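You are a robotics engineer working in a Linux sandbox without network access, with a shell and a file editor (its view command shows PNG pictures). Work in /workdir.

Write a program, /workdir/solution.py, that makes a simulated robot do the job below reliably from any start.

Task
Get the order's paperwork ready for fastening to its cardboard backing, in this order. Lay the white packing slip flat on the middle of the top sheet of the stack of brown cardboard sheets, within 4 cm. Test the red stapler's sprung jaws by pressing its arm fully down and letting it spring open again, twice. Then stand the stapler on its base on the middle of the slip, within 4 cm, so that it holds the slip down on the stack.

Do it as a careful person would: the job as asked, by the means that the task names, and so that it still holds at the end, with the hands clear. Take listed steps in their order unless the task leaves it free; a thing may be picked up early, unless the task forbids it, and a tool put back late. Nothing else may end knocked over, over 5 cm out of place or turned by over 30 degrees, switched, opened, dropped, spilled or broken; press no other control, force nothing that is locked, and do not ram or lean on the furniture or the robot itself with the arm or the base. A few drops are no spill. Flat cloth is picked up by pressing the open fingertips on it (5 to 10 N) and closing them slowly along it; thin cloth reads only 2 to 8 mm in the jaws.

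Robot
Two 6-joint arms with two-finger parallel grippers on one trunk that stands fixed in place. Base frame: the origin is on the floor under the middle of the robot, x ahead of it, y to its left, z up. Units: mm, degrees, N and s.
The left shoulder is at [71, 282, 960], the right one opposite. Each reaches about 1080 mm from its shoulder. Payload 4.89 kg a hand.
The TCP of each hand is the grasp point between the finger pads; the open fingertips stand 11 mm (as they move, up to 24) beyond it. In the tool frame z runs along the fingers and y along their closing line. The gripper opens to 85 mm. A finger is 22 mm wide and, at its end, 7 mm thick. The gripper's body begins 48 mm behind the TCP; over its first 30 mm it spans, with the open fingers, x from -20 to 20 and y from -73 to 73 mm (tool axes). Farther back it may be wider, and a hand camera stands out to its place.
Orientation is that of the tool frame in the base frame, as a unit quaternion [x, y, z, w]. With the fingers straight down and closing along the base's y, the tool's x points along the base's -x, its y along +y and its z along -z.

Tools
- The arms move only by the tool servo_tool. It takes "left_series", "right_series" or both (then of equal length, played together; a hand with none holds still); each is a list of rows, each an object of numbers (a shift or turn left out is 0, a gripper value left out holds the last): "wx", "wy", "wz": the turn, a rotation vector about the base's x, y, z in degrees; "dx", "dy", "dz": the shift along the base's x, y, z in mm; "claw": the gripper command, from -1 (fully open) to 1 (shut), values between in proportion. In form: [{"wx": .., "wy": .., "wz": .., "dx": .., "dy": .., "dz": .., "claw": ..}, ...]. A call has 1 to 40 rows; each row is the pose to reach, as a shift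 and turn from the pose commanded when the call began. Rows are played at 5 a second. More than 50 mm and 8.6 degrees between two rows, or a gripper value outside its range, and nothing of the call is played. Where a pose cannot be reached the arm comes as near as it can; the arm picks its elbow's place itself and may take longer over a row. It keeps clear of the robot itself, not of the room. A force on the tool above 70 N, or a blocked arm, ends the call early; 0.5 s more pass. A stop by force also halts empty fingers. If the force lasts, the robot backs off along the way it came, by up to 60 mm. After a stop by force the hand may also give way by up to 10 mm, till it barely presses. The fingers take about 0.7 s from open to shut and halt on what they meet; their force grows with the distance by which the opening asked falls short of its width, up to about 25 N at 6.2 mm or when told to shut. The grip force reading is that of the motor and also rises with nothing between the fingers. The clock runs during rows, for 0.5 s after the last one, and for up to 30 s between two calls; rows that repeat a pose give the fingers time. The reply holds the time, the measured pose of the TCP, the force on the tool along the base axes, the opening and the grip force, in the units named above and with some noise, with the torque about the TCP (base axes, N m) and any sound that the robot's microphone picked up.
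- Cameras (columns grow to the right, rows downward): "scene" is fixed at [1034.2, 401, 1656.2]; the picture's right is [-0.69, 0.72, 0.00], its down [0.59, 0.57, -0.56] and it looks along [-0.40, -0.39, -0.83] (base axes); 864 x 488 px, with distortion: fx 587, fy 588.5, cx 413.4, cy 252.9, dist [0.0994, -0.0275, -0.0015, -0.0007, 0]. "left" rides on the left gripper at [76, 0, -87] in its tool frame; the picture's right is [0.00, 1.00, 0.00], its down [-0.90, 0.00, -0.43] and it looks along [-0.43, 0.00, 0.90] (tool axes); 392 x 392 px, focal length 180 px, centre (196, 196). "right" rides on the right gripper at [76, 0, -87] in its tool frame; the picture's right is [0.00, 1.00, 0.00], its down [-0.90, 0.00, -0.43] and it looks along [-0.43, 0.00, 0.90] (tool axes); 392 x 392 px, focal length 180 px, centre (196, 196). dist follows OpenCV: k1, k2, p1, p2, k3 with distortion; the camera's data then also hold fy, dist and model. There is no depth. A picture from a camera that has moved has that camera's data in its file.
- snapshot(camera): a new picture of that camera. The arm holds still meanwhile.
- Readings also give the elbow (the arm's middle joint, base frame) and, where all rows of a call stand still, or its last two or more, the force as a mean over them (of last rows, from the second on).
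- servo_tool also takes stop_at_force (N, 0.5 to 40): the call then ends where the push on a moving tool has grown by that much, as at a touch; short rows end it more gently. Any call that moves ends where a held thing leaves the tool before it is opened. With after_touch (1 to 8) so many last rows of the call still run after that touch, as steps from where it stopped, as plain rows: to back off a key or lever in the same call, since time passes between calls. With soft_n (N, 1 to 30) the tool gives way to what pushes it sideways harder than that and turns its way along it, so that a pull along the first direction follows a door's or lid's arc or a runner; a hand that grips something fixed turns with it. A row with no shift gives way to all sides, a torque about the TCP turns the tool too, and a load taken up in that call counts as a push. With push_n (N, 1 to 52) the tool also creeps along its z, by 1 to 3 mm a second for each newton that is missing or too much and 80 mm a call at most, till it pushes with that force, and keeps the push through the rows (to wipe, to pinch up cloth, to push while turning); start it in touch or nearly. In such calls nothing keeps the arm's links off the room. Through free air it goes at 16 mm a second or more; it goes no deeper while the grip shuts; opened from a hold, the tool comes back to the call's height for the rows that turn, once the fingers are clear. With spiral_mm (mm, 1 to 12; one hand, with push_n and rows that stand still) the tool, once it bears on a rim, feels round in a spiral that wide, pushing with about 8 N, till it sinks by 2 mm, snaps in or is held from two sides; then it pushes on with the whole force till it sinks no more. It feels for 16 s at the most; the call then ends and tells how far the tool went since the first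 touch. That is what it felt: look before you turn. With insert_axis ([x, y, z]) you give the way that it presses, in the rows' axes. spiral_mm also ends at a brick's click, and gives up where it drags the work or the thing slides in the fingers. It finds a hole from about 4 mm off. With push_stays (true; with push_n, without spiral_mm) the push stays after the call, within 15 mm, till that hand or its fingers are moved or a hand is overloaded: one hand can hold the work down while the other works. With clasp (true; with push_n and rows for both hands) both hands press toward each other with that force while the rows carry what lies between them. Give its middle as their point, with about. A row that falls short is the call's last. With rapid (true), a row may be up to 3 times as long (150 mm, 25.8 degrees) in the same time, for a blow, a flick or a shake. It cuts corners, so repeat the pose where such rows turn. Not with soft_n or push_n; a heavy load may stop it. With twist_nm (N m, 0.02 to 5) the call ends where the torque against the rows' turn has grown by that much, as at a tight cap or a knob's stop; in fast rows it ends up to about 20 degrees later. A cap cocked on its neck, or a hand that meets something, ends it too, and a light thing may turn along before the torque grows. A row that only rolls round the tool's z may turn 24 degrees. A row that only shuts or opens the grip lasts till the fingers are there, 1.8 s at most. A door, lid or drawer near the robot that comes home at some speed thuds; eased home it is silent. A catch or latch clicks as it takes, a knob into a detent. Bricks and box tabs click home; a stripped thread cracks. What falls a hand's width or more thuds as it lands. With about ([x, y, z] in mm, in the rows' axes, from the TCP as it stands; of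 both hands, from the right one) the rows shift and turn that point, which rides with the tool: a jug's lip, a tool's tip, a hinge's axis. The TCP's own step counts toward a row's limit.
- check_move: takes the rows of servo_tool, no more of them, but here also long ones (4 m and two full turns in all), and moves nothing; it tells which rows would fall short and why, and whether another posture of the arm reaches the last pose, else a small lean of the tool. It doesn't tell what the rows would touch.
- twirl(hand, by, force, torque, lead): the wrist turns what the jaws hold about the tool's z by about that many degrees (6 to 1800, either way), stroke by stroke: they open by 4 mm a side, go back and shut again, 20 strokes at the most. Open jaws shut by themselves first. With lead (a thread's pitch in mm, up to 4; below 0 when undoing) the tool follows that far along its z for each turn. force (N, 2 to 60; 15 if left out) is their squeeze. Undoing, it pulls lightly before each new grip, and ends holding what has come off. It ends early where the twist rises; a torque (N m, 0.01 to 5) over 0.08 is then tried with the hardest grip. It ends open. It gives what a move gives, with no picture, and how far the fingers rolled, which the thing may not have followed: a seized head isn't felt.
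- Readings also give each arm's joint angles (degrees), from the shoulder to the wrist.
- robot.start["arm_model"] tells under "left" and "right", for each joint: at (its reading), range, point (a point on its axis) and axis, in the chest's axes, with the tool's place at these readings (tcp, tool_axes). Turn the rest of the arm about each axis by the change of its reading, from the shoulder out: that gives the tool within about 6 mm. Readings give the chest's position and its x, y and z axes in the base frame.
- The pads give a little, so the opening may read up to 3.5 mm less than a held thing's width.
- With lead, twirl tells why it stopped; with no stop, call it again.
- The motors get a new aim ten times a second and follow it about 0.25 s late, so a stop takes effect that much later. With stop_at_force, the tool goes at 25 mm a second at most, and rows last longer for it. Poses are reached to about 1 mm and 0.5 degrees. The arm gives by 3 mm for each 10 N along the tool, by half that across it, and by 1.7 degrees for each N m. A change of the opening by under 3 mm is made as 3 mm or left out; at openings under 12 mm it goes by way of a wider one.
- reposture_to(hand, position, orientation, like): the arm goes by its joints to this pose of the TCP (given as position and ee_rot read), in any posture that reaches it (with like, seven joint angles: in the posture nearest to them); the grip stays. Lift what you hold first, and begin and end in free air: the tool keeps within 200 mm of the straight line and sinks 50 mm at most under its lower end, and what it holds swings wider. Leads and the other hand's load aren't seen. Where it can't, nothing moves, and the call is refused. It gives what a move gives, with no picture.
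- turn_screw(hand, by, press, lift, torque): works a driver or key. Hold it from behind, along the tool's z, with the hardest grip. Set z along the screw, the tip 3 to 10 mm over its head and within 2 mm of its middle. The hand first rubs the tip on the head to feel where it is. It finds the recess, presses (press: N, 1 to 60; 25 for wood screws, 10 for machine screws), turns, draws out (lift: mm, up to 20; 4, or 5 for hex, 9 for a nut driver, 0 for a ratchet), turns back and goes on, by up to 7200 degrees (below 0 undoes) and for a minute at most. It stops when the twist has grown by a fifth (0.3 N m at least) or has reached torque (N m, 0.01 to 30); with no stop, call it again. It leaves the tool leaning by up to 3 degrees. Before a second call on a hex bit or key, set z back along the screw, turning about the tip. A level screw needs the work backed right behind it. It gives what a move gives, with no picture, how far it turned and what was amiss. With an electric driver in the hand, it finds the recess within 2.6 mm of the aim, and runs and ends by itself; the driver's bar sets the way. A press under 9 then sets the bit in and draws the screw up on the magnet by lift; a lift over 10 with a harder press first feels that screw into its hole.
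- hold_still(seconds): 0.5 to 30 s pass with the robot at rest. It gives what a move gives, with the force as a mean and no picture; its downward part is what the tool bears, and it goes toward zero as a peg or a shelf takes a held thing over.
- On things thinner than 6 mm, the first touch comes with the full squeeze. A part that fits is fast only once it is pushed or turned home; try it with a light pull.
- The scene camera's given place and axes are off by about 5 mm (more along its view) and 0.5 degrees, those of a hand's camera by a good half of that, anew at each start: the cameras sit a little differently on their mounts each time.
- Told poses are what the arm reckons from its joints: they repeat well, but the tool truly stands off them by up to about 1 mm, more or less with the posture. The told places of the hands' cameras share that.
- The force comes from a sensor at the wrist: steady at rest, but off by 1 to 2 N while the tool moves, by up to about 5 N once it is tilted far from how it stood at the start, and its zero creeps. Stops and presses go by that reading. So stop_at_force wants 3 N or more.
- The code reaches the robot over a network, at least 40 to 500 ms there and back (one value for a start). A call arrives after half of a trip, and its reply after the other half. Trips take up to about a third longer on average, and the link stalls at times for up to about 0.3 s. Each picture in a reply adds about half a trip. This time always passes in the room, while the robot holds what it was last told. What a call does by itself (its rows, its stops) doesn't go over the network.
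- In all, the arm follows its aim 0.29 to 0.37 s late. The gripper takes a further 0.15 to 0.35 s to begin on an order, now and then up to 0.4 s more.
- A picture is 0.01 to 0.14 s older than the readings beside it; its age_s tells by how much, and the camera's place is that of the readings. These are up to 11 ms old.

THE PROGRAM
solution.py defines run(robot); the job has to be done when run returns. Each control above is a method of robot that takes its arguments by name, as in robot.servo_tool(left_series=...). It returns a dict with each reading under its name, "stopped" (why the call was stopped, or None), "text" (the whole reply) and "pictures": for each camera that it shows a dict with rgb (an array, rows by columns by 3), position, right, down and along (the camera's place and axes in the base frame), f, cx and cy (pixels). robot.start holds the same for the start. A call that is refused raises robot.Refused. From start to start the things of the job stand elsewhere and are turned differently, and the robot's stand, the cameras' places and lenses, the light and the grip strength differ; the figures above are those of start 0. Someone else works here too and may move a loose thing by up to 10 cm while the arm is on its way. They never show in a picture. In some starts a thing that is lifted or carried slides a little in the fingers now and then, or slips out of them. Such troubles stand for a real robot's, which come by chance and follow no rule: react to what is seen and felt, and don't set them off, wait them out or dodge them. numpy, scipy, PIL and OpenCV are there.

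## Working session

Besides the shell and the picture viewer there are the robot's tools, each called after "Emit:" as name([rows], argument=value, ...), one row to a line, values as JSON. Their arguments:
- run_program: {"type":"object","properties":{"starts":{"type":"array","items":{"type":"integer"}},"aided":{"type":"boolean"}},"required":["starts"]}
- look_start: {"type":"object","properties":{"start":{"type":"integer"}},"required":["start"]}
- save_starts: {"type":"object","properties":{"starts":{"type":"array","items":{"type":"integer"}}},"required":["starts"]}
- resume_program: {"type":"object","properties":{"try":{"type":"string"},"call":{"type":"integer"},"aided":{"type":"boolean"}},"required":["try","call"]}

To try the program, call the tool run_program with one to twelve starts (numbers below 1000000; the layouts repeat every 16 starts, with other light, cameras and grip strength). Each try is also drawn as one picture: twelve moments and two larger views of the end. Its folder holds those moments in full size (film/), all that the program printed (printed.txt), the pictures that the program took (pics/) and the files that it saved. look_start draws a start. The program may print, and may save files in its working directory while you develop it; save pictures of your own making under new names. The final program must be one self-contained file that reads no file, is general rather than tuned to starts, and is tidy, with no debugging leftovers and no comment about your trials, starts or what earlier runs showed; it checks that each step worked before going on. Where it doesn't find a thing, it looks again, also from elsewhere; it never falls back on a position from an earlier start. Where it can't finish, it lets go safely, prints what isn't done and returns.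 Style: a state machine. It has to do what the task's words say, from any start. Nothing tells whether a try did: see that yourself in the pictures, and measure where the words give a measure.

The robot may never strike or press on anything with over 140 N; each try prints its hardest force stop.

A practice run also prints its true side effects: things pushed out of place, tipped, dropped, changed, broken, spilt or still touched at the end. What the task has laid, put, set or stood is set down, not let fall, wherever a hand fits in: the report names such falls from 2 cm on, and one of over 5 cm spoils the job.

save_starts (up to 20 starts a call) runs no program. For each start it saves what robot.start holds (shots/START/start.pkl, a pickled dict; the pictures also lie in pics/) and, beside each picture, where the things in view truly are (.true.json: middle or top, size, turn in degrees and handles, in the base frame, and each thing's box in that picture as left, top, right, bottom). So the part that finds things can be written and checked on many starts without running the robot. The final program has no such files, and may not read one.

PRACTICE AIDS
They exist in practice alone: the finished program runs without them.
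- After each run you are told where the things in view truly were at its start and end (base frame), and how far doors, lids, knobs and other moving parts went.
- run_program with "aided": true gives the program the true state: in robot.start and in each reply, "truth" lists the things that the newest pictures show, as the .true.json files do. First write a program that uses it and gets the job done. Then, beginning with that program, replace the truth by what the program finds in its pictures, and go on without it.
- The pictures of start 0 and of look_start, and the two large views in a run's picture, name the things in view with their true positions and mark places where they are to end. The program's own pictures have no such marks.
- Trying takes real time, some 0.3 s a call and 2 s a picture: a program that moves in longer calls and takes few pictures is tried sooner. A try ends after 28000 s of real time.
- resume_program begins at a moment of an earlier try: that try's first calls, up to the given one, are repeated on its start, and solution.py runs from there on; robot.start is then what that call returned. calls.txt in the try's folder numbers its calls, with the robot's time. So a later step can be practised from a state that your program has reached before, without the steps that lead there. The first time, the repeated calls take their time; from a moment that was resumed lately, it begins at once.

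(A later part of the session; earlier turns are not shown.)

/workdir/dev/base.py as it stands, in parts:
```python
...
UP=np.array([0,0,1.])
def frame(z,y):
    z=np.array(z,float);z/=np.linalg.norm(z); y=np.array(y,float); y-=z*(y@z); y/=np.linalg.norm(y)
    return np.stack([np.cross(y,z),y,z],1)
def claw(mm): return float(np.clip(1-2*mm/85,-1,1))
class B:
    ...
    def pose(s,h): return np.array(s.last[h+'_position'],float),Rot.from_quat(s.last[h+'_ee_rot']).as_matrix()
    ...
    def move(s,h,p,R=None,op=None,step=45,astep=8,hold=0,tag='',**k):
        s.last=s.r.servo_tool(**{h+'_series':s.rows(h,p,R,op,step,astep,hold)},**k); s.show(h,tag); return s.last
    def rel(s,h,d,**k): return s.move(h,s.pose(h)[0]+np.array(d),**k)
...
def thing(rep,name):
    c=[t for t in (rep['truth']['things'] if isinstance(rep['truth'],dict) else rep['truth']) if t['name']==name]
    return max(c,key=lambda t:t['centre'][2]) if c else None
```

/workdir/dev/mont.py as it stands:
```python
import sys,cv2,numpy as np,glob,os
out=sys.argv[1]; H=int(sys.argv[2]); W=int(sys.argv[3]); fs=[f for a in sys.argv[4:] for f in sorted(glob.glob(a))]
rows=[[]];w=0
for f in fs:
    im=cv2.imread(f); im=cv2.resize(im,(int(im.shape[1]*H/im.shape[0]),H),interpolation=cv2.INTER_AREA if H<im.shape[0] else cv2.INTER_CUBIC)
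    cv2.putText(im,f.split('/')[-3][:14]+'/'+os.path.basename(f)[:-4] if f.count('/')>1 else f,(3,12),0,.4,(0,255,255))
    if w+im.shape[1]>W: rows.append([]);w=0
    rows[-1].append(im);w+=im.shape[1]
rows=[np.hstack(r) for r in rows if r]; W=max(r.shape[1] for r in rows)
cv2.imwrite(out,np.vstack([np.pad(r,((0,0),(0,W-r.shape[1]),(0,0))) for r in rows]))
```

Emit:
resume_program(try="007_start5", call=38, aided=true)

```text
start 5: the program ran to its end; ended at 57 s after 11 calls; force stops 0; side effects: card pad was pushed out of place; card pad was pushed out of place; slip is still touched; slip doesn't lie flat; picture: runs/008_start5/film.png
truly, at the start (base frame, mm): packing slip middle [509.0, 198.0, 750.0], turned 45.0 degrees; cardboard sheet middle [820.0, 170.0, 757.0], turned -45.0 degrees; stapler arm middle [1032.0, -60.0, 791.0], turned to -0.0 degrees (shut 0.0, open 9.0); stapler middle [1030.0, -60.0, 766.0], turned 4.0 degrees; cardboard sheet middle [820.0, 170.0, 752.0], turned -45.0 degrees; spent tape roll middle [922.0, 496.0, 769.0], turned 22.0 degrees; tape dispenser guard middle [916.0, 552.0, 776.0], turned to 0.0 degrees (shut 10.0, open 80.0); tape dispenser middle [952.0, 528.0, 775.0], turned -45.0 degrees; tape dispenser roller middle [986.0, 554.0, 775.0], turned to -0.0 degrees (shut 0.0, open 360.0); new tape roll middle [1060.0, 373.0, 767.0], turned -37.0 degrees
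truly, at the end (base frame, mm): packing slip middle [841.0, 175.0, 794.0], turned 45.0 degrees; cardboard sheet middle [1020.0, 229.0, 757.0], turned -45.0 degrees; stapler arm middle [1032.0, -60.0, 791.0], turned to -0.0 degrees (shut 0.0, open 9.0); stapler middle [1030.0, -60.0, 766.0], turned 4.0 degrees; cardboard sheet middle [940.0, 194.0, 752.0], turned -40.0 degrees; spent tape roll middle [922.0, 496.0, 769.0], turned 22.0 degrees; new tape roll middle [1081.0, 397.0, 767.0], turned -48.0 degrees; tape dispenser middle [952.0, 528.0, 775.0], turned -45.0 degrees; tape dispenser guard middle [916.0, 552.0, 776.0], turned to 0.0 degrees (shut 10.0, open 80.0)
truly, parts that move: stapler arm turns from 0 (shut) to 9 (open) degrees: -0 at the start, -0 to -0 on the way, -0 at the end; tape dispenser guard turns from 10 (shut) to 80 (open) degrees: 0 at the start, 0 to 0 on the way, 0 at the end; tape dispenser roller turns from 0 (shut) to 360 (open) degrees: -0 at the start, -0 to -0 on the way, -0 at the end
 t 48.1 [421.9 113.1 834. ] F [ 0.8 -2.8  0.6] M [0.13, 0.13, 0.31] op 0.4 14.6 q [ 49.6  31.5   0.  123.5 146.1 150.5  10.1] None []
   lifted [('pack', [473.0, 163.0, 794.0], 45.0, 29, [758.0, 830.0]), ('card', [820.0, 170.0, 757.0], -45.0, 0, [755.0, 760.0]), ('card', [820.0, 170.0, 752.0], -45.0, 0, [750.0, 755.0])]
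 t 49.8 [495.8 115.  834.3] F [ 0.7 -3.   0.9] M [0.13, 0.1, 0.34] op 0.4 15.0 q [ 43.3  36.4   0.  118.  156.8 150.8  -2.7] None []
   0 [('pack', [547.0, 166.0, 794.0], 45.0, 29, [758.0, 830.0]), ('card', [820.0, 170.0, 757.0], -45.0, 0, [755.0, 760.0]), ('card', [820.0, 170.0, 752.0], -45.0, 0, [750.0, 755.0])]
 t 51.5 [569.4 117.8 834.4] F [ 0.8 -2.7  1.3] M [0.03, 0.16, 0.34] op 0.4 14.1 q [ 38.   41.5   0.  110.6 163.7 150.1 -13.4] None []
   1 [('pack', [620.0, 168.0, 794.0], 45.0, 29, [758.0, 831.0]), ('card', [836.0, 175.0, 757.0], -50.0, 0, [755.0, 760.0]), ('card', [823.0, 171.0, 752.0], -46.0, 0, [750.0, 755.0])]
 t 53.1 [643.7 119.9 834.4] F [ 0.3 -2.6  0.4] M [0.1, 0.04, 0.27] op 0.4 14.5 q [ 33.6  46.6   0.  101.3 166.8 149.  -21.8] None []
   2 [('pack', [694.0, 170.0, 794.0], 45.0, 29, [758.0, 831.0]), ('card', [890.0, 183.0, 757.0], -61.0, 0, [755.0, 760.0]), ('card', [850.0, 177.0, 752.0], -50.0, 0, [750.0, 755.0])]
 t 54.8 [716.6 122.1 834.2] F [ 0.6 -3.1  0.5] M [0.15, 0.1, 0.31] op 0.4 15.0 q [ 30.   51.9   0.   90.6 166.9 147.6 -28.2] None []
   3 [('pack', [768.0, 173.0, 794.0], 45.0, 29, [758.0, 830.0]), ('card', [957.0, 189.0, 757.0], -66.0, 0, [755.0, 760.0]), ('card', [901.0, 183.0, 752.0], -54.0, 0, [750.0, 755.0])]
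 t 56.5 [790.6 124.5 834.7] F [ 0.6 -3.2  0.2] M [0.21, 0.07, 0.35] op 0.4 14.8 q [ 26.9  57.9   0.   77.9 164.4 146.3 -33.2] None []
   4 [('pack', [841.0, 175.0, 794.0], 45.0, 29, [758.0, 831.0]), ('card', [1020.0, 229.0, 757.0], -45.0, 0, [755.0, 760.0]), ('card', [940.0, 194.0, 752.0], -40.0, 0, [750.0, 755.0])]
```

```bash
cd /workdir && python3 dev/mont.py /tmp/m.png 392 1960 runs/007_start1/pics/{119_right,125_right,148_right,152_right,157_right,160_scene,163_scene,166_right,170_right,174_right,183_left,196_right,200_right}.png; sed -n 92,108p runs/007_start1/calls.txt | tr '\n' ';'
```

```text
92 99.3 s servo_tool;93 100.8 s servo_tool;94 101.0 s check_move;95 105.3 s servo_tool;96 105.4 s snapshot;97 105.7 s snapshot;98 105.9 s check_move;99 110.3 s servo_tool;100 110.4 s check_move;101 115.6 s servo_tool;102 115.7 s snapshot;103 117.3 s servo_tool;104 119.5 s servo_tool;105 120.9 s servo_tool;106 123.2 s servo_tool;107 123.3 s snapshot;108 125.3 s servo_tool;
```

View /tmp/m.png

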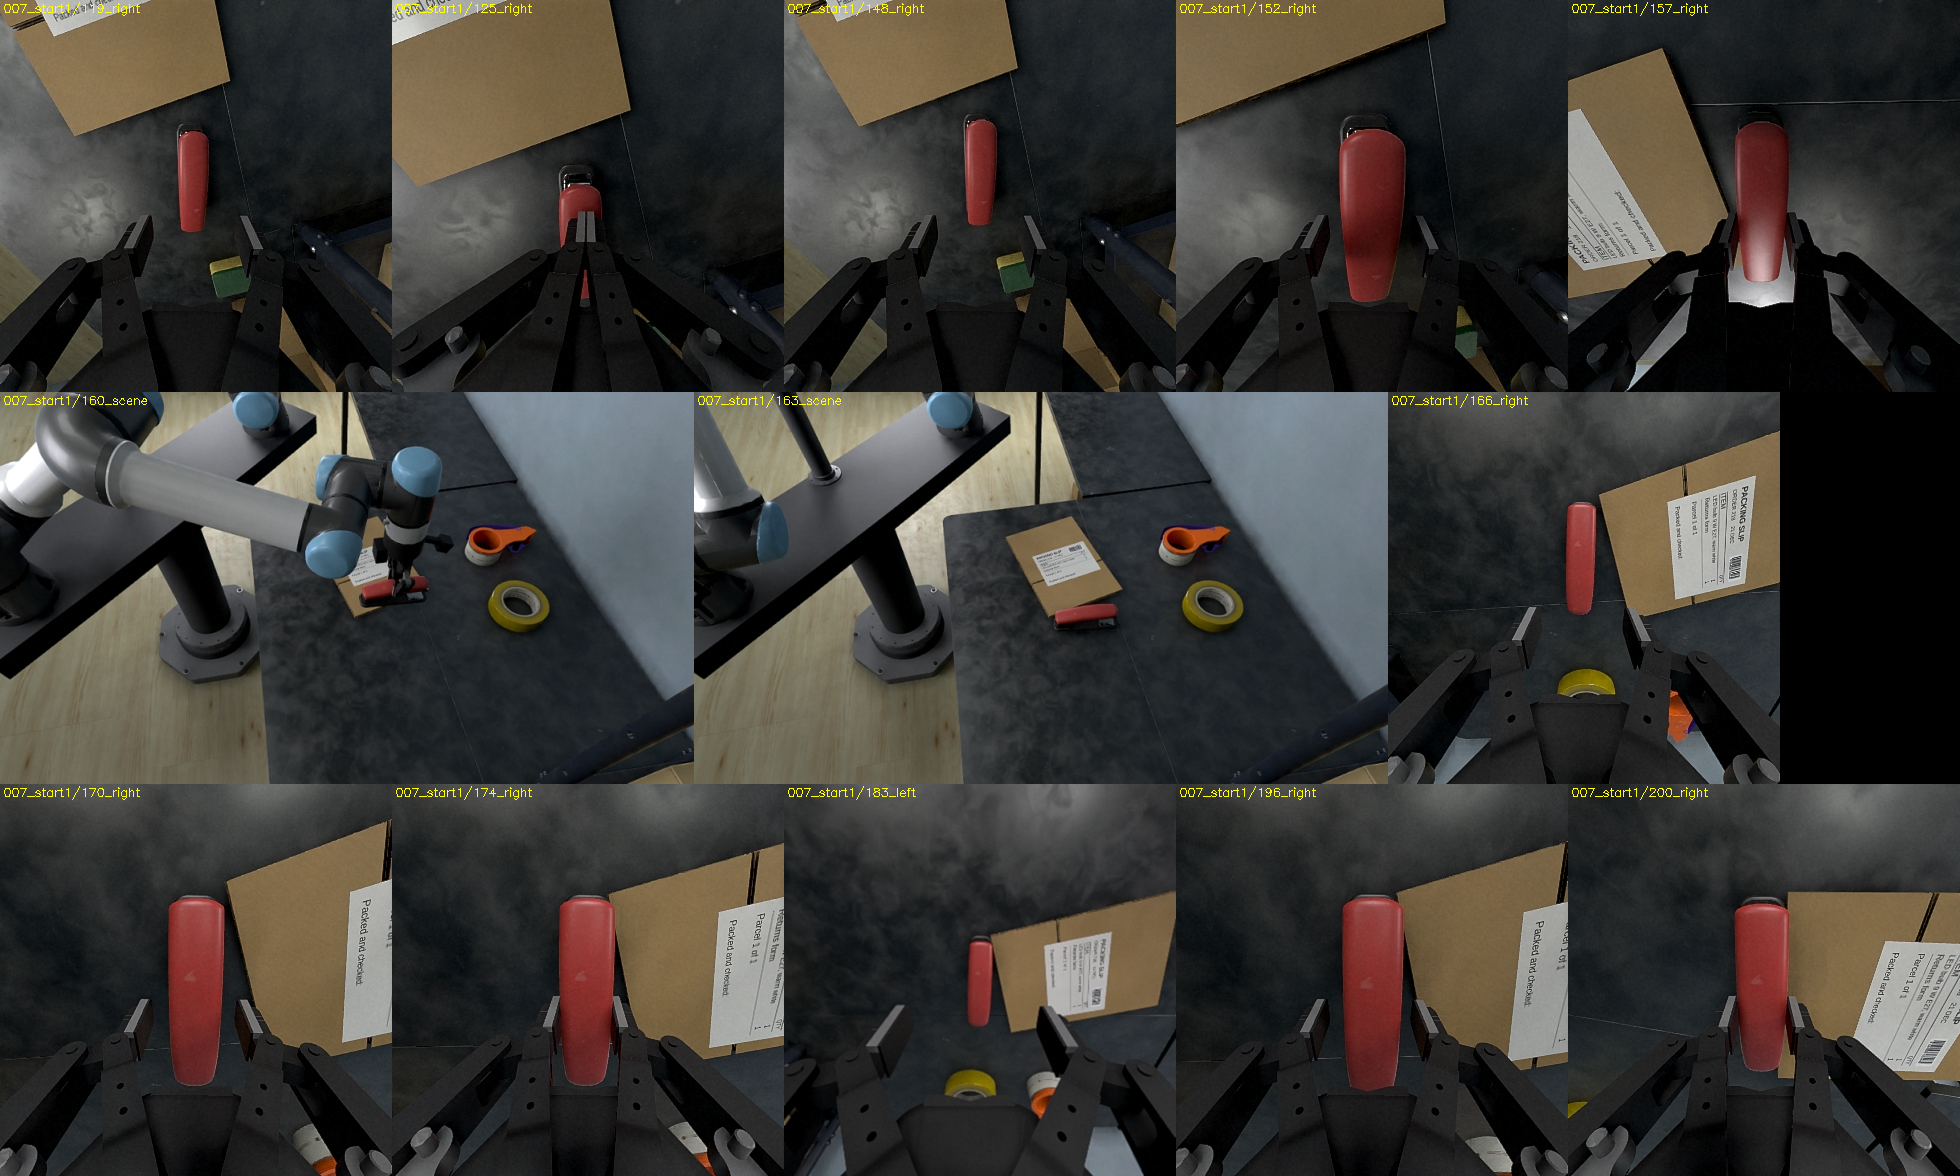

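```bash
cd /workdir && sed -n 122,136p runs/007_start1/calls.txt | tr '\n' ';'; cat dev/base.py > solution.py && cat >> solution.py <<'EOF'
def tr(b,tag):
    r=b.r.snapshot(camera='right')
    T=r['truth']['things'] if isinstance(r['truth'],dict) else r['truth']
    l=b.last
    print(tag,l['time'],np.array(l['right_position']),'Fz',l['right_ft_force'][2],'op',l['right_opening'],l['right_finger_force'],l.get('stopped'),[(t['centre'],t['yaw'],t.get('tilt'),t['foot_top_z']) for t in T if t['name']=='stapler'])
def run(robot):
    b=B(robot); b.show=lambda *a:None; tr(b,'gripped')
    for k in range(3):
        p=b.pose('right')[0]
        for i in range(4):
            b.rel('right',[0,0,9],step=6); tr(b,'up')
        for d in (50,-50):
            b.rel('right',[0,-d,0],step=20); tr(b,'side')
        b.move('right',p-[0,0,3],step=3,stop_at_force=4); tr(b,'down')
        b.rel('right',[0,0,0],op=60,hold=2); b.move('right',p); b.rel('right',[0,0,0],op=0,hold=2); tr(b,'regrip')
EOF
```

```text
122 146.7 s servo_tool;123 148.5 s servo_tool;124 149.6 s servo_tool;125 150.0 s check_move;126 151.8 s servo_tool;127 152.0 s snapshot;128 153.6 s servo_tool;129 156.6 s servo_tool;130 156.7 s snapshot;131 158.7 s servo_tool;132 160.3 s servo_tool;133 164.8 s servo_tool;134 164.9 s snapshot;135 166.2 s servo_tool;136 168.3 s servo_tool;
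```

Emit:
resume_program(try="007_start1", call=131, aided=true)

```text
start 1: the program ran to its end; ended at 207 s after 55 calls; force stops 0; side effects: drawer stapler arm is still touched; picture: runs/009_start1/film.png
truly, at the start (base frame, mm): packing slip middle [438.0, 57.0, 750.0], turned 45.0 degrees; cardboard sheet middle [750.0, 28.0, 757.0], turned -45.0 degrees; stapler arm middle [933.0, -131.0, 791.0], turned to -0.0 degrees (shut 0.0, open 9.0); stapler middle [933.0, -129.0, 766.0], turned -63.0 degrees; cardboard sheet middle [750.0, 28.0, 752.0], turned -45.0 degrees; spent tape roll middle [851.0, 354.0, 769.0], turned 22.0 degrees; tape dispenser guard middle [845.0, 410.0, 776.0], turned to 0.0 degrees (shut 10.0, open 80.0); tape dispenser middle [882.0, 387.0, 775.0], turned -45.0 degrees
truly, at the end (base frame, mm): packing slip middle [756.0, 37.0, 760.0], turned 44.0 degrees; cardboard sheet middle [750.0, 29.0, 757.0], turned -45.0 degrees; stapler arm middle [935.0, -138.0, 791.0], turned to -0.0 degrees (shut 0.0, open 9.0); stapler middle [934.0, -137.0, 766.0], turned -63.0 degrees; sponge middle [1100.0, -265.0, 766.0]; cardboard sheet middle [750.0, 29.0, 752.0], turned -45.0 degrees; order carton back flap middle [1175.0, -319.0, 892.0], turned to 104.0 degrees (shut 0.0, open 125.0); new tape roll middle [989.0, 232.0, 767.0], turned -37.0 degrees; order carton middle [1241.0, -385.0, 810.0], turned 45.0 degrees; order carton right flap middle [1284.0, -342.0, 895.0], turned to 110.0 degrees (shut 0.0, open 125.0)
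truly, parts that move: stapler arm turns from 0 (shut) to 9 (open) degrees: -0 at the start, -0 to 9 on the way, -0 at the end; tape dispenser guard turns from 10 (shut) to 80 (open) degrees: 0 at the start, 0 to 0 on the way, 0 at the end; order carton back flap turns from 0 (shut) to 125 (open) degrees: 104 at the start, 104 to 104 on the way, 104 at the end; order carton right flap turns from 0 (shut) to 125 (open) degrees: 110 at the start, 110 to 110 on the way, 110 at the end
he force on the tool changed by as much as was asked; the commanded pose now lies on the row's line, as far along as the tool got [([933.0, -127.0, 766.0], -62.0, 0, [750.0, 782.0])]
regrip 174.1 [ 933.2 -132.9  797.1] Fz -0.2 op 35.5 24.9 None [([932.0, -127.0, 767.0], -63.0, 2, [750.0, 783.0])]
up 175.5 [ 933.  -133.   805.7] Fz -2.8 op 35.5 25.2 None [([931.0, -128.0, 775.0], -63.0, 2, [758.0, 793.0])]
up 176.8 [ 933.  -132.7  814.7] Fz -2.6 op 35.5 24.6 None [([932.0, -128.0, 784.0], -63.0, 2, [766.0, 801.0])]
up 178.1 [ 933.1 -132.8  824.1] Fz -2.8 op 35.5 24.7 None [([932.0, -128.0, 793.0], -63.0, 2, [776.0, 811.0])]
up 179.5 [ 933.2 -132.6  832.4] Fz -2.8 op 35.5 25.0 None [([932.0, -128.0, 802.0], -63.0, 2, [784.0, 819.0])]
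side 181.0 [ 933.3 -182.8  832.6] Fz -2.3 op 35.5 24.9 None [([932.0, -178.0, 802.0], -63.0, 2, [784.0, 819.0])]
side 182.6 [ 932.9 -133.   833.3] Fz -2.1 op 35.5 24.4 None [([932.0, -128.0, 802.0], -63.0, 2, [785.0, 820.0])]
down 186.5 [ 933.8 -132.9  797.1] Fz -0.3 op 35.5 24.8 stopped in row 14 (right hand): the force on the tool changed by as much as was asked; the commanded pose now lies on the row's line, as far along as the tool got [([932.0, -128.0, 767.0], -63.0, 2, [750.0, 784.0])]
regrip 191.6 [ 933.  -132.8  797. ] Fz 0.4 op 35.5 24.9 None [([931.0, -128.0, 766.0], -63.0, 1, [750.0, 783.0])]
up 192.9 [ 932.7 -132.7  805.8] Fz -3.1 op 35.5 24.8 None [([931.0, -128.0, 775.0], -63.0, 1, [758.0, 792.0])]
up 194.2 [ 932.9 -132.6  815.7] Fz 0.5 op 36.5 24.8 None [([930.0, -124.0, 766.0], -63.0, 1, [750.0, 782.0])]
up 195.6 [ 932.5 -132.4  823.2] Fz -2.8 op 36.5 25.0 None [([930.0, -124.0, 774.0], -63.0, 1, [757.0, 790.0])]
up 196.9 [ 932.9 -132.4  833.2] Fz -2.5 op 36.5 25.0 None [([930.0, -124.0, 784.0], -63.0, 1, [767.0, 800.0])]
side 198.4 [ 932.8 -182.2  833.1] Fz 0.0 op 0.0 20.1 stopped in row 3 (right hand): the held thing left the tool; the commanded pose is now the measured one [([931.0, -138.0, 766.0], -63.0, 0, [750.0, 782.0])]
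side 199.9 [ 932.8 -132.4  833.2] Fz -0.6 op 0.0 20.4 None [([931.0, -138.0, 766.0], -63.0, 0, [750.0, 782.0])]
down 201.6 [ 933.1 -131.9  829.3] Fz 1.6 op 0.0 20.5 stopped in row 4 (right hand): the force on the tool changed by as much as was asked; the commanded pose now lies on the row's line, as far along as the tool got [([931.0, -138.0, 766.0], -63.0, 0, [750.0, 782.0])]
regrip 206.6 [ 932.8 -133.1  797.5] Fz 0.6 op 36.0 24.7 None [([934.0, -137.0, 766.0], -63.0, 1, [750.0, 783.0])]
```

```bash
cd /workdir && cut -c1-200 runs/009_start1/printed.txt | sed 's/stopped in row.*got//' | head -12; grep -n "slides\|slip" runs/009_start1/calls.txt | head -3; python3 dev/mont.py /tmp/m.png 300 1800 runs/009_start1/pics/*right.png
```

```text
gripped 158.7 [ 933.3 -132.3  797. ] Fz 0.7 op 36.0 24.2 None [([933.0, -130.0, 766.0], -63.0, 1, [750.0, 783.0])]
up 160.0 [ 932.9 -132.4  806.1] Fz -2.1 op 36.0 24.9 None [([933.0, -131.0, 776.0], -63.0, 1, [759.0, 793.0])]
up 161.4 [ 932.9 -132.4  816.2] Fz 1.0 op 36.5 15.0 None [([933.0, -127.0, 766.0], -62.0, 0, [750.0, 782.0])]
up 162.7 [ 932.9 -132.4  823.3] Fz -2.6 op 36.5 24.3 None [([932.0, -127.0, 773.0], -62.0, 0, [757.0, 789.0])]
up 164.0 [ 933.2 -132.2  832.8] Fz -2.7 op 36.5 24.6 None [([933.0, -127.0, 783.0], -62.0, 0, [767.0, 799.0])]
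side 165.6 [ 933.5 -182.7  832.9] Fz -2.1 op 36.5 24.7 None [([933.0, -178.0, 783.0], -62.0, 0, [767.0, 799.0])]
side 167.1 [ 933.5 -132.7  832.6] Fz -2.3 op 36.5 24.7 None [([933.0, -127.0, 783.0], -62.0, 0, [766.0, 799.0])]
down 169.5 [ 933.4 -132.   816.1] Fz -2.0 op 36.5 24.7 stopped in row 8 (right hand): the force on the tool changed by as much as was asked; the commanded pose now lies on the row's line, as far along
regrip 174.1 [ 933.2 -132.9  797.1] Fz -0.2 op 35.5 24.9 None [([932.0, -127.0, 767.0], -63.0, 2, [750.0, 783.0])]
up 175.5 [ 933.  -133.   805.7] Fz -2.8 op 35.5 25.2 None [([931.0, -128.0, 775.0], -63.0, 2, [758.0, 793.0])]
up 176.8 [ 933.  -132.7  814.7] Fz -2.6 op 35.5 24.6 None [([932.0, -128.0, 784.0], -63.0, 2, [766.0, 801.0])]
up 178.1 [ 933.1 -132.8  824.1] Fz -2.8 op 35.5 24.7 None [([932.0, -128.0, 793.0], -63.0, 2, [776.0, 811.0])]
```

```bash
cd /workdir
sed -n 72,82p runs/007_start1/calls.txt | tr '\n' ';'; cat dev/base.py > solution.py && cat >> solution.py <<'EOF'
def tr(b,tag):
    r=b.r.snapshot(camera='scene')
    T=r['truth']['things'] if isinstance(r['truth'],dict) else r['truth']
    l=b.last
    print(tag,l['time'],np.array(l['left_position']),'op',l['left_opening'],l['left_finger_force'],(l.get('stopped') or '')[:70],[(t['centre'],t['yaw'],t.get('tilt'),t['foot_top_z']) for t in T if 'slip' in t['name']])
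def run(robot):
    b=B(robot); b.show=lambda *a:None; tr(b,'lifted')
    b.rel('left',[0,0,20],step=10); tr(b,'up')
    for k in range(4):
        for d in (1,1,1,-1,-1,-1):
            b.rel('left',[40*d,50*d,0],step=22); tr(b,'side')
EOF
```

```text
72 64.8 s servo_tool;73 66.4 s servo_tool;74 67.4 s servo_tool;75 67.5 s check_move;76 68.8 s servo_tool;77 69.0 s snapshot;78 73.7 s servo_tool;79 75.6 s servo_tool;80 77.6 s servo_tool;81 79.5 s servo_tool;82 81.9 s servo_tool;
```

Emit:
resume_program(try="007_start1", call=82, aided=true)

```text
start 1: the program ran to its end; ended at 121 s after 51 calls; force stops 0; side effects: none; picture: runs/010_start1/film.png
truly, at the start (base frame, mm): packing slip middle [438.0, 57.0, 750.0], turned 45.0 degrees; cardboard sheet middle [750.0, 28.0, 757.0], turned -45.0 degrees; stapler arm middle [933.0, -131.0, 791.0], turned to -0.0 degrees (shut 0.0, open 9.0); stapler middle [933.0, -129.0, 766.0], turned -63.0 degrees; cardboard sheet middle [750.0, 28.0, 752.0], turned -45.0 degrees; spent tape roll middle [851.0, 354.0, 769.0], turned 22.0 degrees; tape dispenser guard middle [845.0, 410.0, 776.0], turned to 0.0 degrees (shut 10.0, open 80.0); tape dispenser middle [882.0, 387.0, 775.0], turned -45.0 degrees
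truly, at the end (base frame, mm): packing slip middle [590.0, -119.0, 750.0], turned 46.0 degrees; cardboard sheet middle [750.0, 28.0, 757.0], turned -45.0 degrees; stapler arm middle [933.0, -131.0, 791.0], turned to -0.0 degrees (shut 0.0, open 9.0); stapler middle [933.0, -129.0, 766.0], turned -63.0 degrees; cardboard sheet middle [750.0, 28.0, 752.0], turned -45.0 degrees
truly, parts that move: stapler arm turns from 0 (shut) to 9 (open) degrees: -0 at the start, -0 to -0 on the way, -0 at the end; tape dispenser guard turns from 10 (shut) to 80 (open) degrees: 0 at the start, 0 to 0 on the way, 0 at the end
4.0])]
up 83.3 [ 517.4 -194.6  853.4] op 0.3 16.9  [([561.0, -147.0, 818.0], 44.0, 29, [781.0, 854.0])]
side 84.8 [ 557.2 -145.4  853.7] op 0.3 16.5  [([601.0, -97.0, 818.0], 44.0, 29, [781.0, 854.0])]
side 86.4 [597.7 -94.4 853.7] op 0.3 16.7  [([645.0, -43.0, 815.0], 44.0, 29, [779.0, 851.0])]
side 87.9 [637.6 -45.2 853.4] op 0.3 16.8  [([685.0, 6.0, 815.0], 44.0, 29, [779.0, 851.0])]
side 89.5 [597.5 -94.5 853.4] op 0.3 16.8  [([648.0, -41.0, 812.0], 44.0, 29, [776.0, 848.0])]
side 91.0 [ 557.5 -145.2  853.2] op 0.3 16.3  [([608.0, -91.0, 813.0], 44.0, 29, [776.0, 849.0])]
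side 92.5 [ 517.3 -194.5  853.1] op 0.3 17.0  [([568.0, -141.0, 812.0], 44.0, 29, [776.0, 848.0])]
side 94.1 [ 557.4 -145.   853.2] op 0.3 16.6  [([608.0, -91.0, 812.0], 44.0, 29, [776.0, 848.0])]
side 95.6 [597.9 -94.5 853.6] op 0.3 16.4  [([649.0, -40.0, 813.0], 44.0, 29, [777.0, 849.0])]
side 97.2 [637.8 -44.8 853.4] op 0.3 16.6  [([688.0, 9.0, 812.0], 44.0, 29, [776.0, 848.0])]
side 98.7 [597.5 -94.3 854. ] op 0.3 16.5  [([648.0, -40.0, 813.0], 44.0, 29, [777.0, 849.0])]
side 100.3 [ 557.3 -145.3  853.7] op 0.3 17.2  [([608.0, -91.0, 813.0], 44.0, 29, [777.0, 849.0])]
side 101.8 [ 517.4 -194.7  853.3] op 0.3 16.7  [([568.0, -141.0, 812.0], 44.0, 29, [776.0, 848.0])]
side 103.4 [ 557.2 -144.6  853.7] op 0.3 16.4  [([608.0, -91.0, 813.0], 44.0, 29, [777.0, 849.0])]
side 104.9 [598.  -94.9 853.7] op 0.3 16.8  [([649.0, -41.0, 813.0], 44.0, 29, [777.0, 849.0])]
side 106.5 [637.9 -45.  853.1] op 0.3 16.9  [([689.0, 9.0, 812.0], 44.0, 29, [776.0, 848.0])]
side 108.0 [597.8 -94.5 853.3] op 0.3 16.8  [([648.0, -41.0, 812.0], 44.0, 29, [776.0, 848.0])]
side 109.6 [ 557.1 -144.9  853.4] op 0.3 16.9  [([608.0, -91.0, 813.0], 44.0, 29, [777.0, 849.0])]
side 111.2 [ 517.5 -194.9  853.2] op 0.0 19.3 stopped in row 3 (left hand): the held thing left the tool; the comman [([590.0, -119.0, 750.0], 46.0, 0, [750.0, 750.0])]
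side 112.7 [ 557.1 -145.1  853.5] op 0.0 19.6  [([590.0, -119.0, 750.0], 46.0, 0, [750.0, 750.0])]
side 114.3 [597.8 -94.6 853.1] op 0.0 19.5  [([590.0, -119.0, 750.0], 46.0, 0, [750.0, 750.0])]
side 115.8 [637.2 -44.6 853.7] op 0.0 19.4  [([590.0, -119.0, 750.0], 46.0, 0, [750.0, 750.0])]
side 117.4 [597.4 -94.8 853.3] op 0.0 20.2  [([590.0, -119.0, 750.0], 46.0, 0, [750.0, 750.0])]
side 118.9 [ 556.7 -144.5  853.3] op 0.0 18.9  [([590.0, -119.0, 750.0], 46.0, 0, [750.0, 750.0])]
side 120.5 [ 517.3 -194.4  853.2] op 0.0 19.2  [([590.0, -119.0, 750.0], 46.0, 0, [750.0, 750.0])]
```

```bash
cd /workdir && grep -n " 80\.[0-9] s" runs/007_start10/calls.txt; cat dev/base.py > solution.py && cat >> solution.py <<'EOF'
def tr(b,tag):
    r=b.r.snapshot(camera='scene')
    T=r['truth']['things'] if isinstance(r['truth'],dict) else r['truth']
    l=b.last
    print(tag,l['time'],np.array(l['left_position']),'F',l['left_ft_force'],'op',l['left_opening'],(l.get('stopped') or '')[:30],[(t['name'][:1],t['centre'][:2],t['yaw']) for t in T if 'slip' in t['name'] or 'sheet' in t['name']])
    return r
def tip(o): return np.sqrt(57.2**2-(o/2-5)**2)-32.8
def stroke(b,n,F,o1=80,o2=30,N=12):
    r=tr(b,'before'); s=thing(r,'packing slip'); c=np.array(s['centre'],float)
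    a=np.radians(s['yaw']); ax=np.array([[np.cos(a),np.sin(a),0],[-np.sin(a),np.cos(a),0]])
    n=np.array(n,float); n/=np.linalg.norm(n)
    w=min(74/max(abs(ax[0]@n),1e-6),52.5/max(abs(ax[1]@n),1e-6))
    A=c+n*(w-16); P=A+n*o1/2
    y=n if n[1]>0 else -n
    R=frame(-UP,y)
    b.move('left',[P[0],P[1],760+tip(o1)+25],R,op=o1,step=30,hold=2)
    b.rel('left',[0,0,-32],step=2,stop_at_force=3); tr(b,'touch')
    b.rel('left',[0,0,0],hold=3,push_n=F); tr(b,'press')
    rows=[]
    for i in range(1,N+1):
        o=o1+(o2-o1)*i/N; d=n*(o1-o)/2
        rows.append(dict(dx=d[0],dy=d[1],dz=tip(o)-tip(o1),claw=claw(o)))
    b.last=b.r.servo_tool(left_series=rows+rows[-1:],push_n=F); tr(b,'closed')
    b.rel('left',[0,0,25],step=10); tr(b,'up')
def run(robot):
    b=B(robot); b.show=lambda *a:None
    stroke(b,[-.707,-.707,0],8)
    stroke(b,[.707,-.707,0],8)
    stroke(b,[0,1,0],14)
EOF
```

```text
71:71 80.7 s servo_tool
72:72 80.9 s snapshot
```

Emit:
resume_program(try="007_start10", call=72, aided=true)

```text
start 10: the program ran to its end; ended at 124 s after 30 calls; force stops 0; side effects: none; picture: runs/011_start10/film.png
truly, at the start (base frame, mm): packing slip middle [403.0, 163.0, 750.0], turned 45.0 degrees; cardboard sheet middle [714.0, 134.0, 757.0], turned -45.0 degrees; stapler arm middle [853.0, -6.0, 791.0], turned to -0.0 degrees (shut 0.0, open 9.0); stapler middle [854.0, -6.0, 766.0], turned -149.0 degrees; spent tape roll middle [815.0, 460.0, 769.0], turned 22.0 degrees; cardboard sheet middle [714.0, 134.0, 752.0], turned -45.0 degrees; tape dispenser guard middle [810.0, 516.0, 776.0], turned to 0.0 degrees (shut 10.0, open 80.0); tape dispenser middle [846.0, 493.0, 775.0], turned -45.0 degrees
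truly, at the end (base frame, mm): packing slip middle [709.0, 134.0, 760.0], turned 45.0 degrees; cardboard sheet middle [713.0, 112.0, 757.0], turned -45.0 degrees; stapler arm middle [853.0, -6.0, 791.0], turned to -0.0 degrees (shut 0.0, open 9.0); stapler middle [854.0, -6.0, 766.0], turned -149.0 degrees; cardboard sheet middle [713.0, 112.0, 752.0], turned -45.0 degrees; spent tape roll middle [815.0, 460.0, 769.0], turned 22.0 degrees; new tape roll middle [954.0, 338.0, 767.0], turned -37.0 degrees; tape dispenser middle [846.0, 493.0, 775.0], turned -45.0 degrees; tape dispenser guard middle [810.0, 516.0, 776.0], turned to 0.0 degrees (shut 10.0, open 80.0); tape dispenser roller middle [880.0, 518.0, 775.0], turned to -0.0 degrees (shut 0.0, open 360.0)
truly, parts that move: stapler arm turns from 0 (shut) to 9 (open) degrees: -0 at the start, -0 to -0 on the way, -0 at the end; tape dispenser guard turns from 10 (shut) to 80 (open) degrees: 0 at the start, 0 to 0 on the way, 0 at the end; tape dispenser roller turns from 0 (shut) to 360 (open) degrees: -0 at the start, -0 to -0 on the way, -0 at the end
before 80.9 [670.6 117.4 960.1] F [-0.7, -0.2, -0.1] op 85.1  [('p', [712.0, 159.0], 44.0), ('c', [716.0, 135.0], -45.0), ('c', [716.0, 135.0], -45.0)]
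touch 88.5 [642.5  89.5 771.8] F [-0.4, -0.1, 0.7] op 80.5 stopped in row 15 (left hand): [('p', [712.0, 159.0], 44.0), ('c', [716.0, 135.0], -45.0), ('c', [716.0, 135.0], -45.0)]
press 90.3 [643.3  89.9 770.6] F [0.5, 1.1, 6.8] op 81.2  [('p', [712.0, 159.0], 44.0), ('c', [716.0, 135.0], -45.0), ('c', [716.0, 135.0], -45.0)]
closed 94.0 [626.3  72.9 782.2] F [2.2, 2.1, 9.1] op 30.8  [('p', [684.0, 131.0], 45.0), ('c', [699.0, 118.0], -45.0), ('c', [699.0, 118.0], -45.0)]
up 95.6 [624.8  72.1 803.5] F [0.2, 0.0, -0.6] op 30.4  [('p', [683.0, 131.0], 45.0), ('c', [698.0, 118.0], -45.0), ('c', [698.0, 118.0], -45.0)]
before 95.6 [624.8  72.1 803.5] F [0.2, 0.0, -0.6] op 30.4  [('p', [683.0, 131.0], 45.0), ('c', [698.0, 118.0], -45.0), ('c', [698.0, 118.0], -45.0)]
touch 103.4 [737.4  77.  771.8] F [0.1, -0.5, 1.4] op 80.0 stopped in row 15 (left hand): [('p', [683.0, 131.0], 45.0), ('c', [698.0, 118.0], -45.0), ('c', [698.0, 118.0], -45.0)]
press 105.2 [737.6  76.9 771.4] F [-0.6, -0.3, 7.1] op 80.5  [('p', [683.0, 131.0], 45.0), ('c', [698.0, 118.0], -45.0), ('c', [698.0, 118.0], -45.0)]
closed 108.8 [754.9  60.8 782.4] F [-1.7, 1.6, 6.8] op 30.4  [('p', [709.0, 105.0], 45.0), ('c', [713.0, 104.0], -45.0), ('c', [713.0, 104.0], -45.0)]
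up 110.4 [754.4  59.9 803.7] F [0.1, -0.6, -0.2] op 29.9  [('p', [709.0, 105.0], 45.0), ('c', [713.0, 104.0], -45.0), ('c', [713.0, 104.0], -45.0)]
before 110.4 [754.4  59.9 803.7] F [0.1, -0.6, -0.2] op 29.9  [('p', [709.0, 105.0], 45.0), ('c', [713.0, 104.0], -45.0), ('c', [713.0, 104.0], -45.0)]
touch 117.2 [709.6 203.  772. ] F [0.2, -1.1, 1.2] op 80.7 stopped in row 15 (left hand): [('p', [709.0, 105.0], 45.0), ('c', [713.0, 104.0], -45.0), ('c', [713.0, 104.0], -45.0)]
press 119.0 [709.7 201.9 770.8] F [-3.1, -0.9, 13.3] op 82.3  [('p', [710.0, 105.0], 45.0), ('c', [713.0, 104.0], -45.0), ('c', [713.0, 104.0], -45.0)]
closed 122.6 [710.8 225.7 782.3] F [0.0, -5.4, 13.9] op 31.3  [('p', [710.0, 132.0], 45.0), ('c', [713.0, 111.0], -45.0), ('c', [713.0, 111.0], -45.0)]
up 124.1 [708.9 227.9 798.2] F [-0.5, -0.5, -0.2] op 29.9 stopped in row 3 (left hand):  [('p', [709.0, 134.0], 45.0), ('c', [713.0, 112.0], -45.0), ('c', [713.0, 112.0], -45.0)]
```

```bash
cd /workdir && cat dev/base.py > solution.py && cat >> solution.py <<'EOF'
def tr(b,tag):
    r=b.r.snapshot(camera='scene')
    T=r['truth']['things'] if isinstance(r['truth'],dict) else r['truth']
    l=b.last
    print(tag,l['time'],np.array(l['left_position']),'F',l['left_ft_force'],l['right_ft_force'][2],(l.get('stopped') or '')[:60],[(t['name'][:1],t['centre'][:2],t['yaw']) for t in T if 'slip' in t['name'] or 'sheet' in t['name']])
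    return r
def tip(o): return np.sqrt(57.2**2-(o/2-5)**2)-32.8
u=np.array([.707,.707,0]); v=np.array([.707,-.707,0])
def stroke(b,c,d,F,step=4):
    R=Rot.from_rotvec(u*np.radians(-12)).as_matrix()@frame(-UP,-v)
    R=frame(-UP,-v)
    b.move('left',[c[0],c[1],760+tip(20)+20],R,op=20,step=30,hold=2)
    b.rel('left',[0,0,-27],step=2,stop_at_force=3)
    b.rel('left',[0,0,0],hold=3,push_n=F); tr(b,'press')
    b.rel('left',d,step=step,push_n=F); tr(b,'dragged')
    b.rel('left',[0,0,20],step=10)
def run(robot):
    b=B(robot); b.show=lambda *a:None
    S=np.array([716,135,760.])
    b.move('left',[600,300,960],None)
    z=-UP*np.cos(.45)+np.array([0,1,0])*np.sin(.45)
    R=frame(z,u)
    H=S+115*v+30*u
    b.move('right',H-z*24+[0,0,150],R,op=0)
    b.move('right',H-z*24+[0,0,20],R,op=0)
    b.rel('right',[0,0,-26],step=2,stop_at_force=3); tr(b,'hold touch')
    b.rel('right',[0,0,0],hold=5,push_n=14,push_stays=True,insert_axis=[0,0,-1]); tr(b,'hold')
    b.move('left',[700,170,900],None)
    stroke(b,[712,159],-40*u,4.5)
    stroke(b,[690,140],40*v*-1,2.5)
    stroke(b,[670,150],40*u,7,step=8)
    print(robot.check_move(left_series=[dict(dx=60,dy=-60),dict(dx=100,dy=-100)])['text'][:600])
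EOF
```

```text
(no output)
```

Emit:
resume_program(try="007_start10", call=72, aided=true)

```text
start 10: the program ran to its end; ended at 129 s after 30 calls; force stops 0; side effects: card pad is still touched; picture: runs/012_start10/film.png
truly, at the start (base frame, mm): packing slip middle [403.0, 163.0, 750.0], turned 45.0 degrees; cardboard sheet middle [714.0, 134.0, 757.0], turned -45.0 degrees; stapler arm middle [853.0, -6.0, 791.0], turned to -0.0 degrees (shut 0.0, open 9.0); stapler middle [854.0, -6.0, 766.0], turned -149.0 degrees; spent tape roll middle [815.0, 460.0, 769.0], turned 22.0 degrees; cardboard sheet middle [714.0, 134.0, 752.0], turned -45.0 degrees; tape dispenser guard middle [810.0, 516.0, 776.0], turned to 0.0 degrees (shut 10.0, open 80.0); tape dispenser middle [846.0, 493.0, 775.0], turned -45.0 degrees
truly, at the end (base frame, mm): packing slip middle [649.0, 195.0, 760.0], turned 45.0 degrees; cardboard sheet middle [717.0, 135.0, 757.0], turned -45.0 degrees; stapler arm middle [853.0, -6.0, 791.0], turned to -0.0 degrees (shut 0.0, open 9.0); stapler middle [854.0, -6.0, 766.0], turned -149.0 degrees; cardboard sheet middle [717.0, 135.0, 753.0], turned -45.0 degrees; new tape roll middle [954.0, 338.0, 767.0], turned -37.0 degrees; spent tape roll middle [815.0, 460.0, 769.0], turned 22.0 degrees; tape dispenser middle [846.0, 493.0, 775.0], turned -45.0 degrees; tape dispenser guard middle [810.0, 516.0, 776.0], turned to 0.0 degrees (shut 10.0, open 80.0); tape dispenser roller middle [880.0, 518.0, 775.0], turned to -0.0 degrees (shut 0.0, open 360.0)
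truly, parts that move: stapler arm turns from 0 (shut) to 9 (open) degrees: -0 at the start, -0 to -0 on the way, -0 at the end; tape dispenser guard turns from 10 (shut) to 80 (open) degrees: 0 at the start, 0 to 0 on the way, 0 at the end; tape dispenser roller turns from 0 (shut) to 360 (open) degrees: -0 at the start, -0 to -0 on the way, -0 at the end
hold touch 92.8 [599.7 300.3 959.9] F [0.1, -0.5, 0.2] 0.5 stopped in row 10 (right hand): the force on the tool change [('p', [712.0, 159.0], 44.0), ('c', [716.0, 135.0], -45.0), ('c', [716.0, 135.0], -45.0)]
hold 95.0 [599.3 300.2 960.2] F [0.0, -0.2, 0.4] 13.9  [('p', [713.0, 159.0], 44.0), ('c', [716.0, 135.0], -45.0), ('c', [716.0, 135.0], -45.0)]
press 103.7 [712.5 159.5 783.2] F [-0.9, 0.2, 5.0] 13.2  [('p', [659.0, 183.0], 45.0), ('c', [717.0, 135.0], -45.0), ('c', [717.0, 135.0], -45.0)]
dragged 106.7 [684.7 131.6 783.3] F [1.9, 2.3, 4.2] 14.6  [('p', [639.0, 163.0], 44.0), ('c', [717.0, 135.0], -45.0), ('c', [717.0, 135.0], -45.0)]
press 114.4 [689.8 139.9 783.3] F [1.8, -0.3, 2.5] 14.8  [('p', [639.0, 162.0], 44.0), ('c', [717.0, 135.0], -45.0), ('c', [717.0, 135.0], -45.0)]
dragged 117.4 [661.5 168.  783.5] F [0.9, -1.2, 2.5] 14.6  [('p', [627.0, 174.0], 45.0), ('c', [717.0, 135.0], -45.0), ('c', [717.0, 135.0], -45.0)]
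press 125.2 [670.3 149.9 783.1] F [-0.7, 0.0, 6.6] 14.1  [('p', [627.0, 173.0], 45.0), ('c', [717.0, 135.0], -45.0), ('c', [717.0, 135.0], -45.0)]
dragged 127.2 [698.2 178.1 783.2] F [-2.2, -2.0, 5.8] 14.6  [('p', [649.0, 194.0], 45.0), ('c', [717.0, 135.0], -45.0), ('c', [717.0, 135.0], -45.0)]
every row is in reach
```

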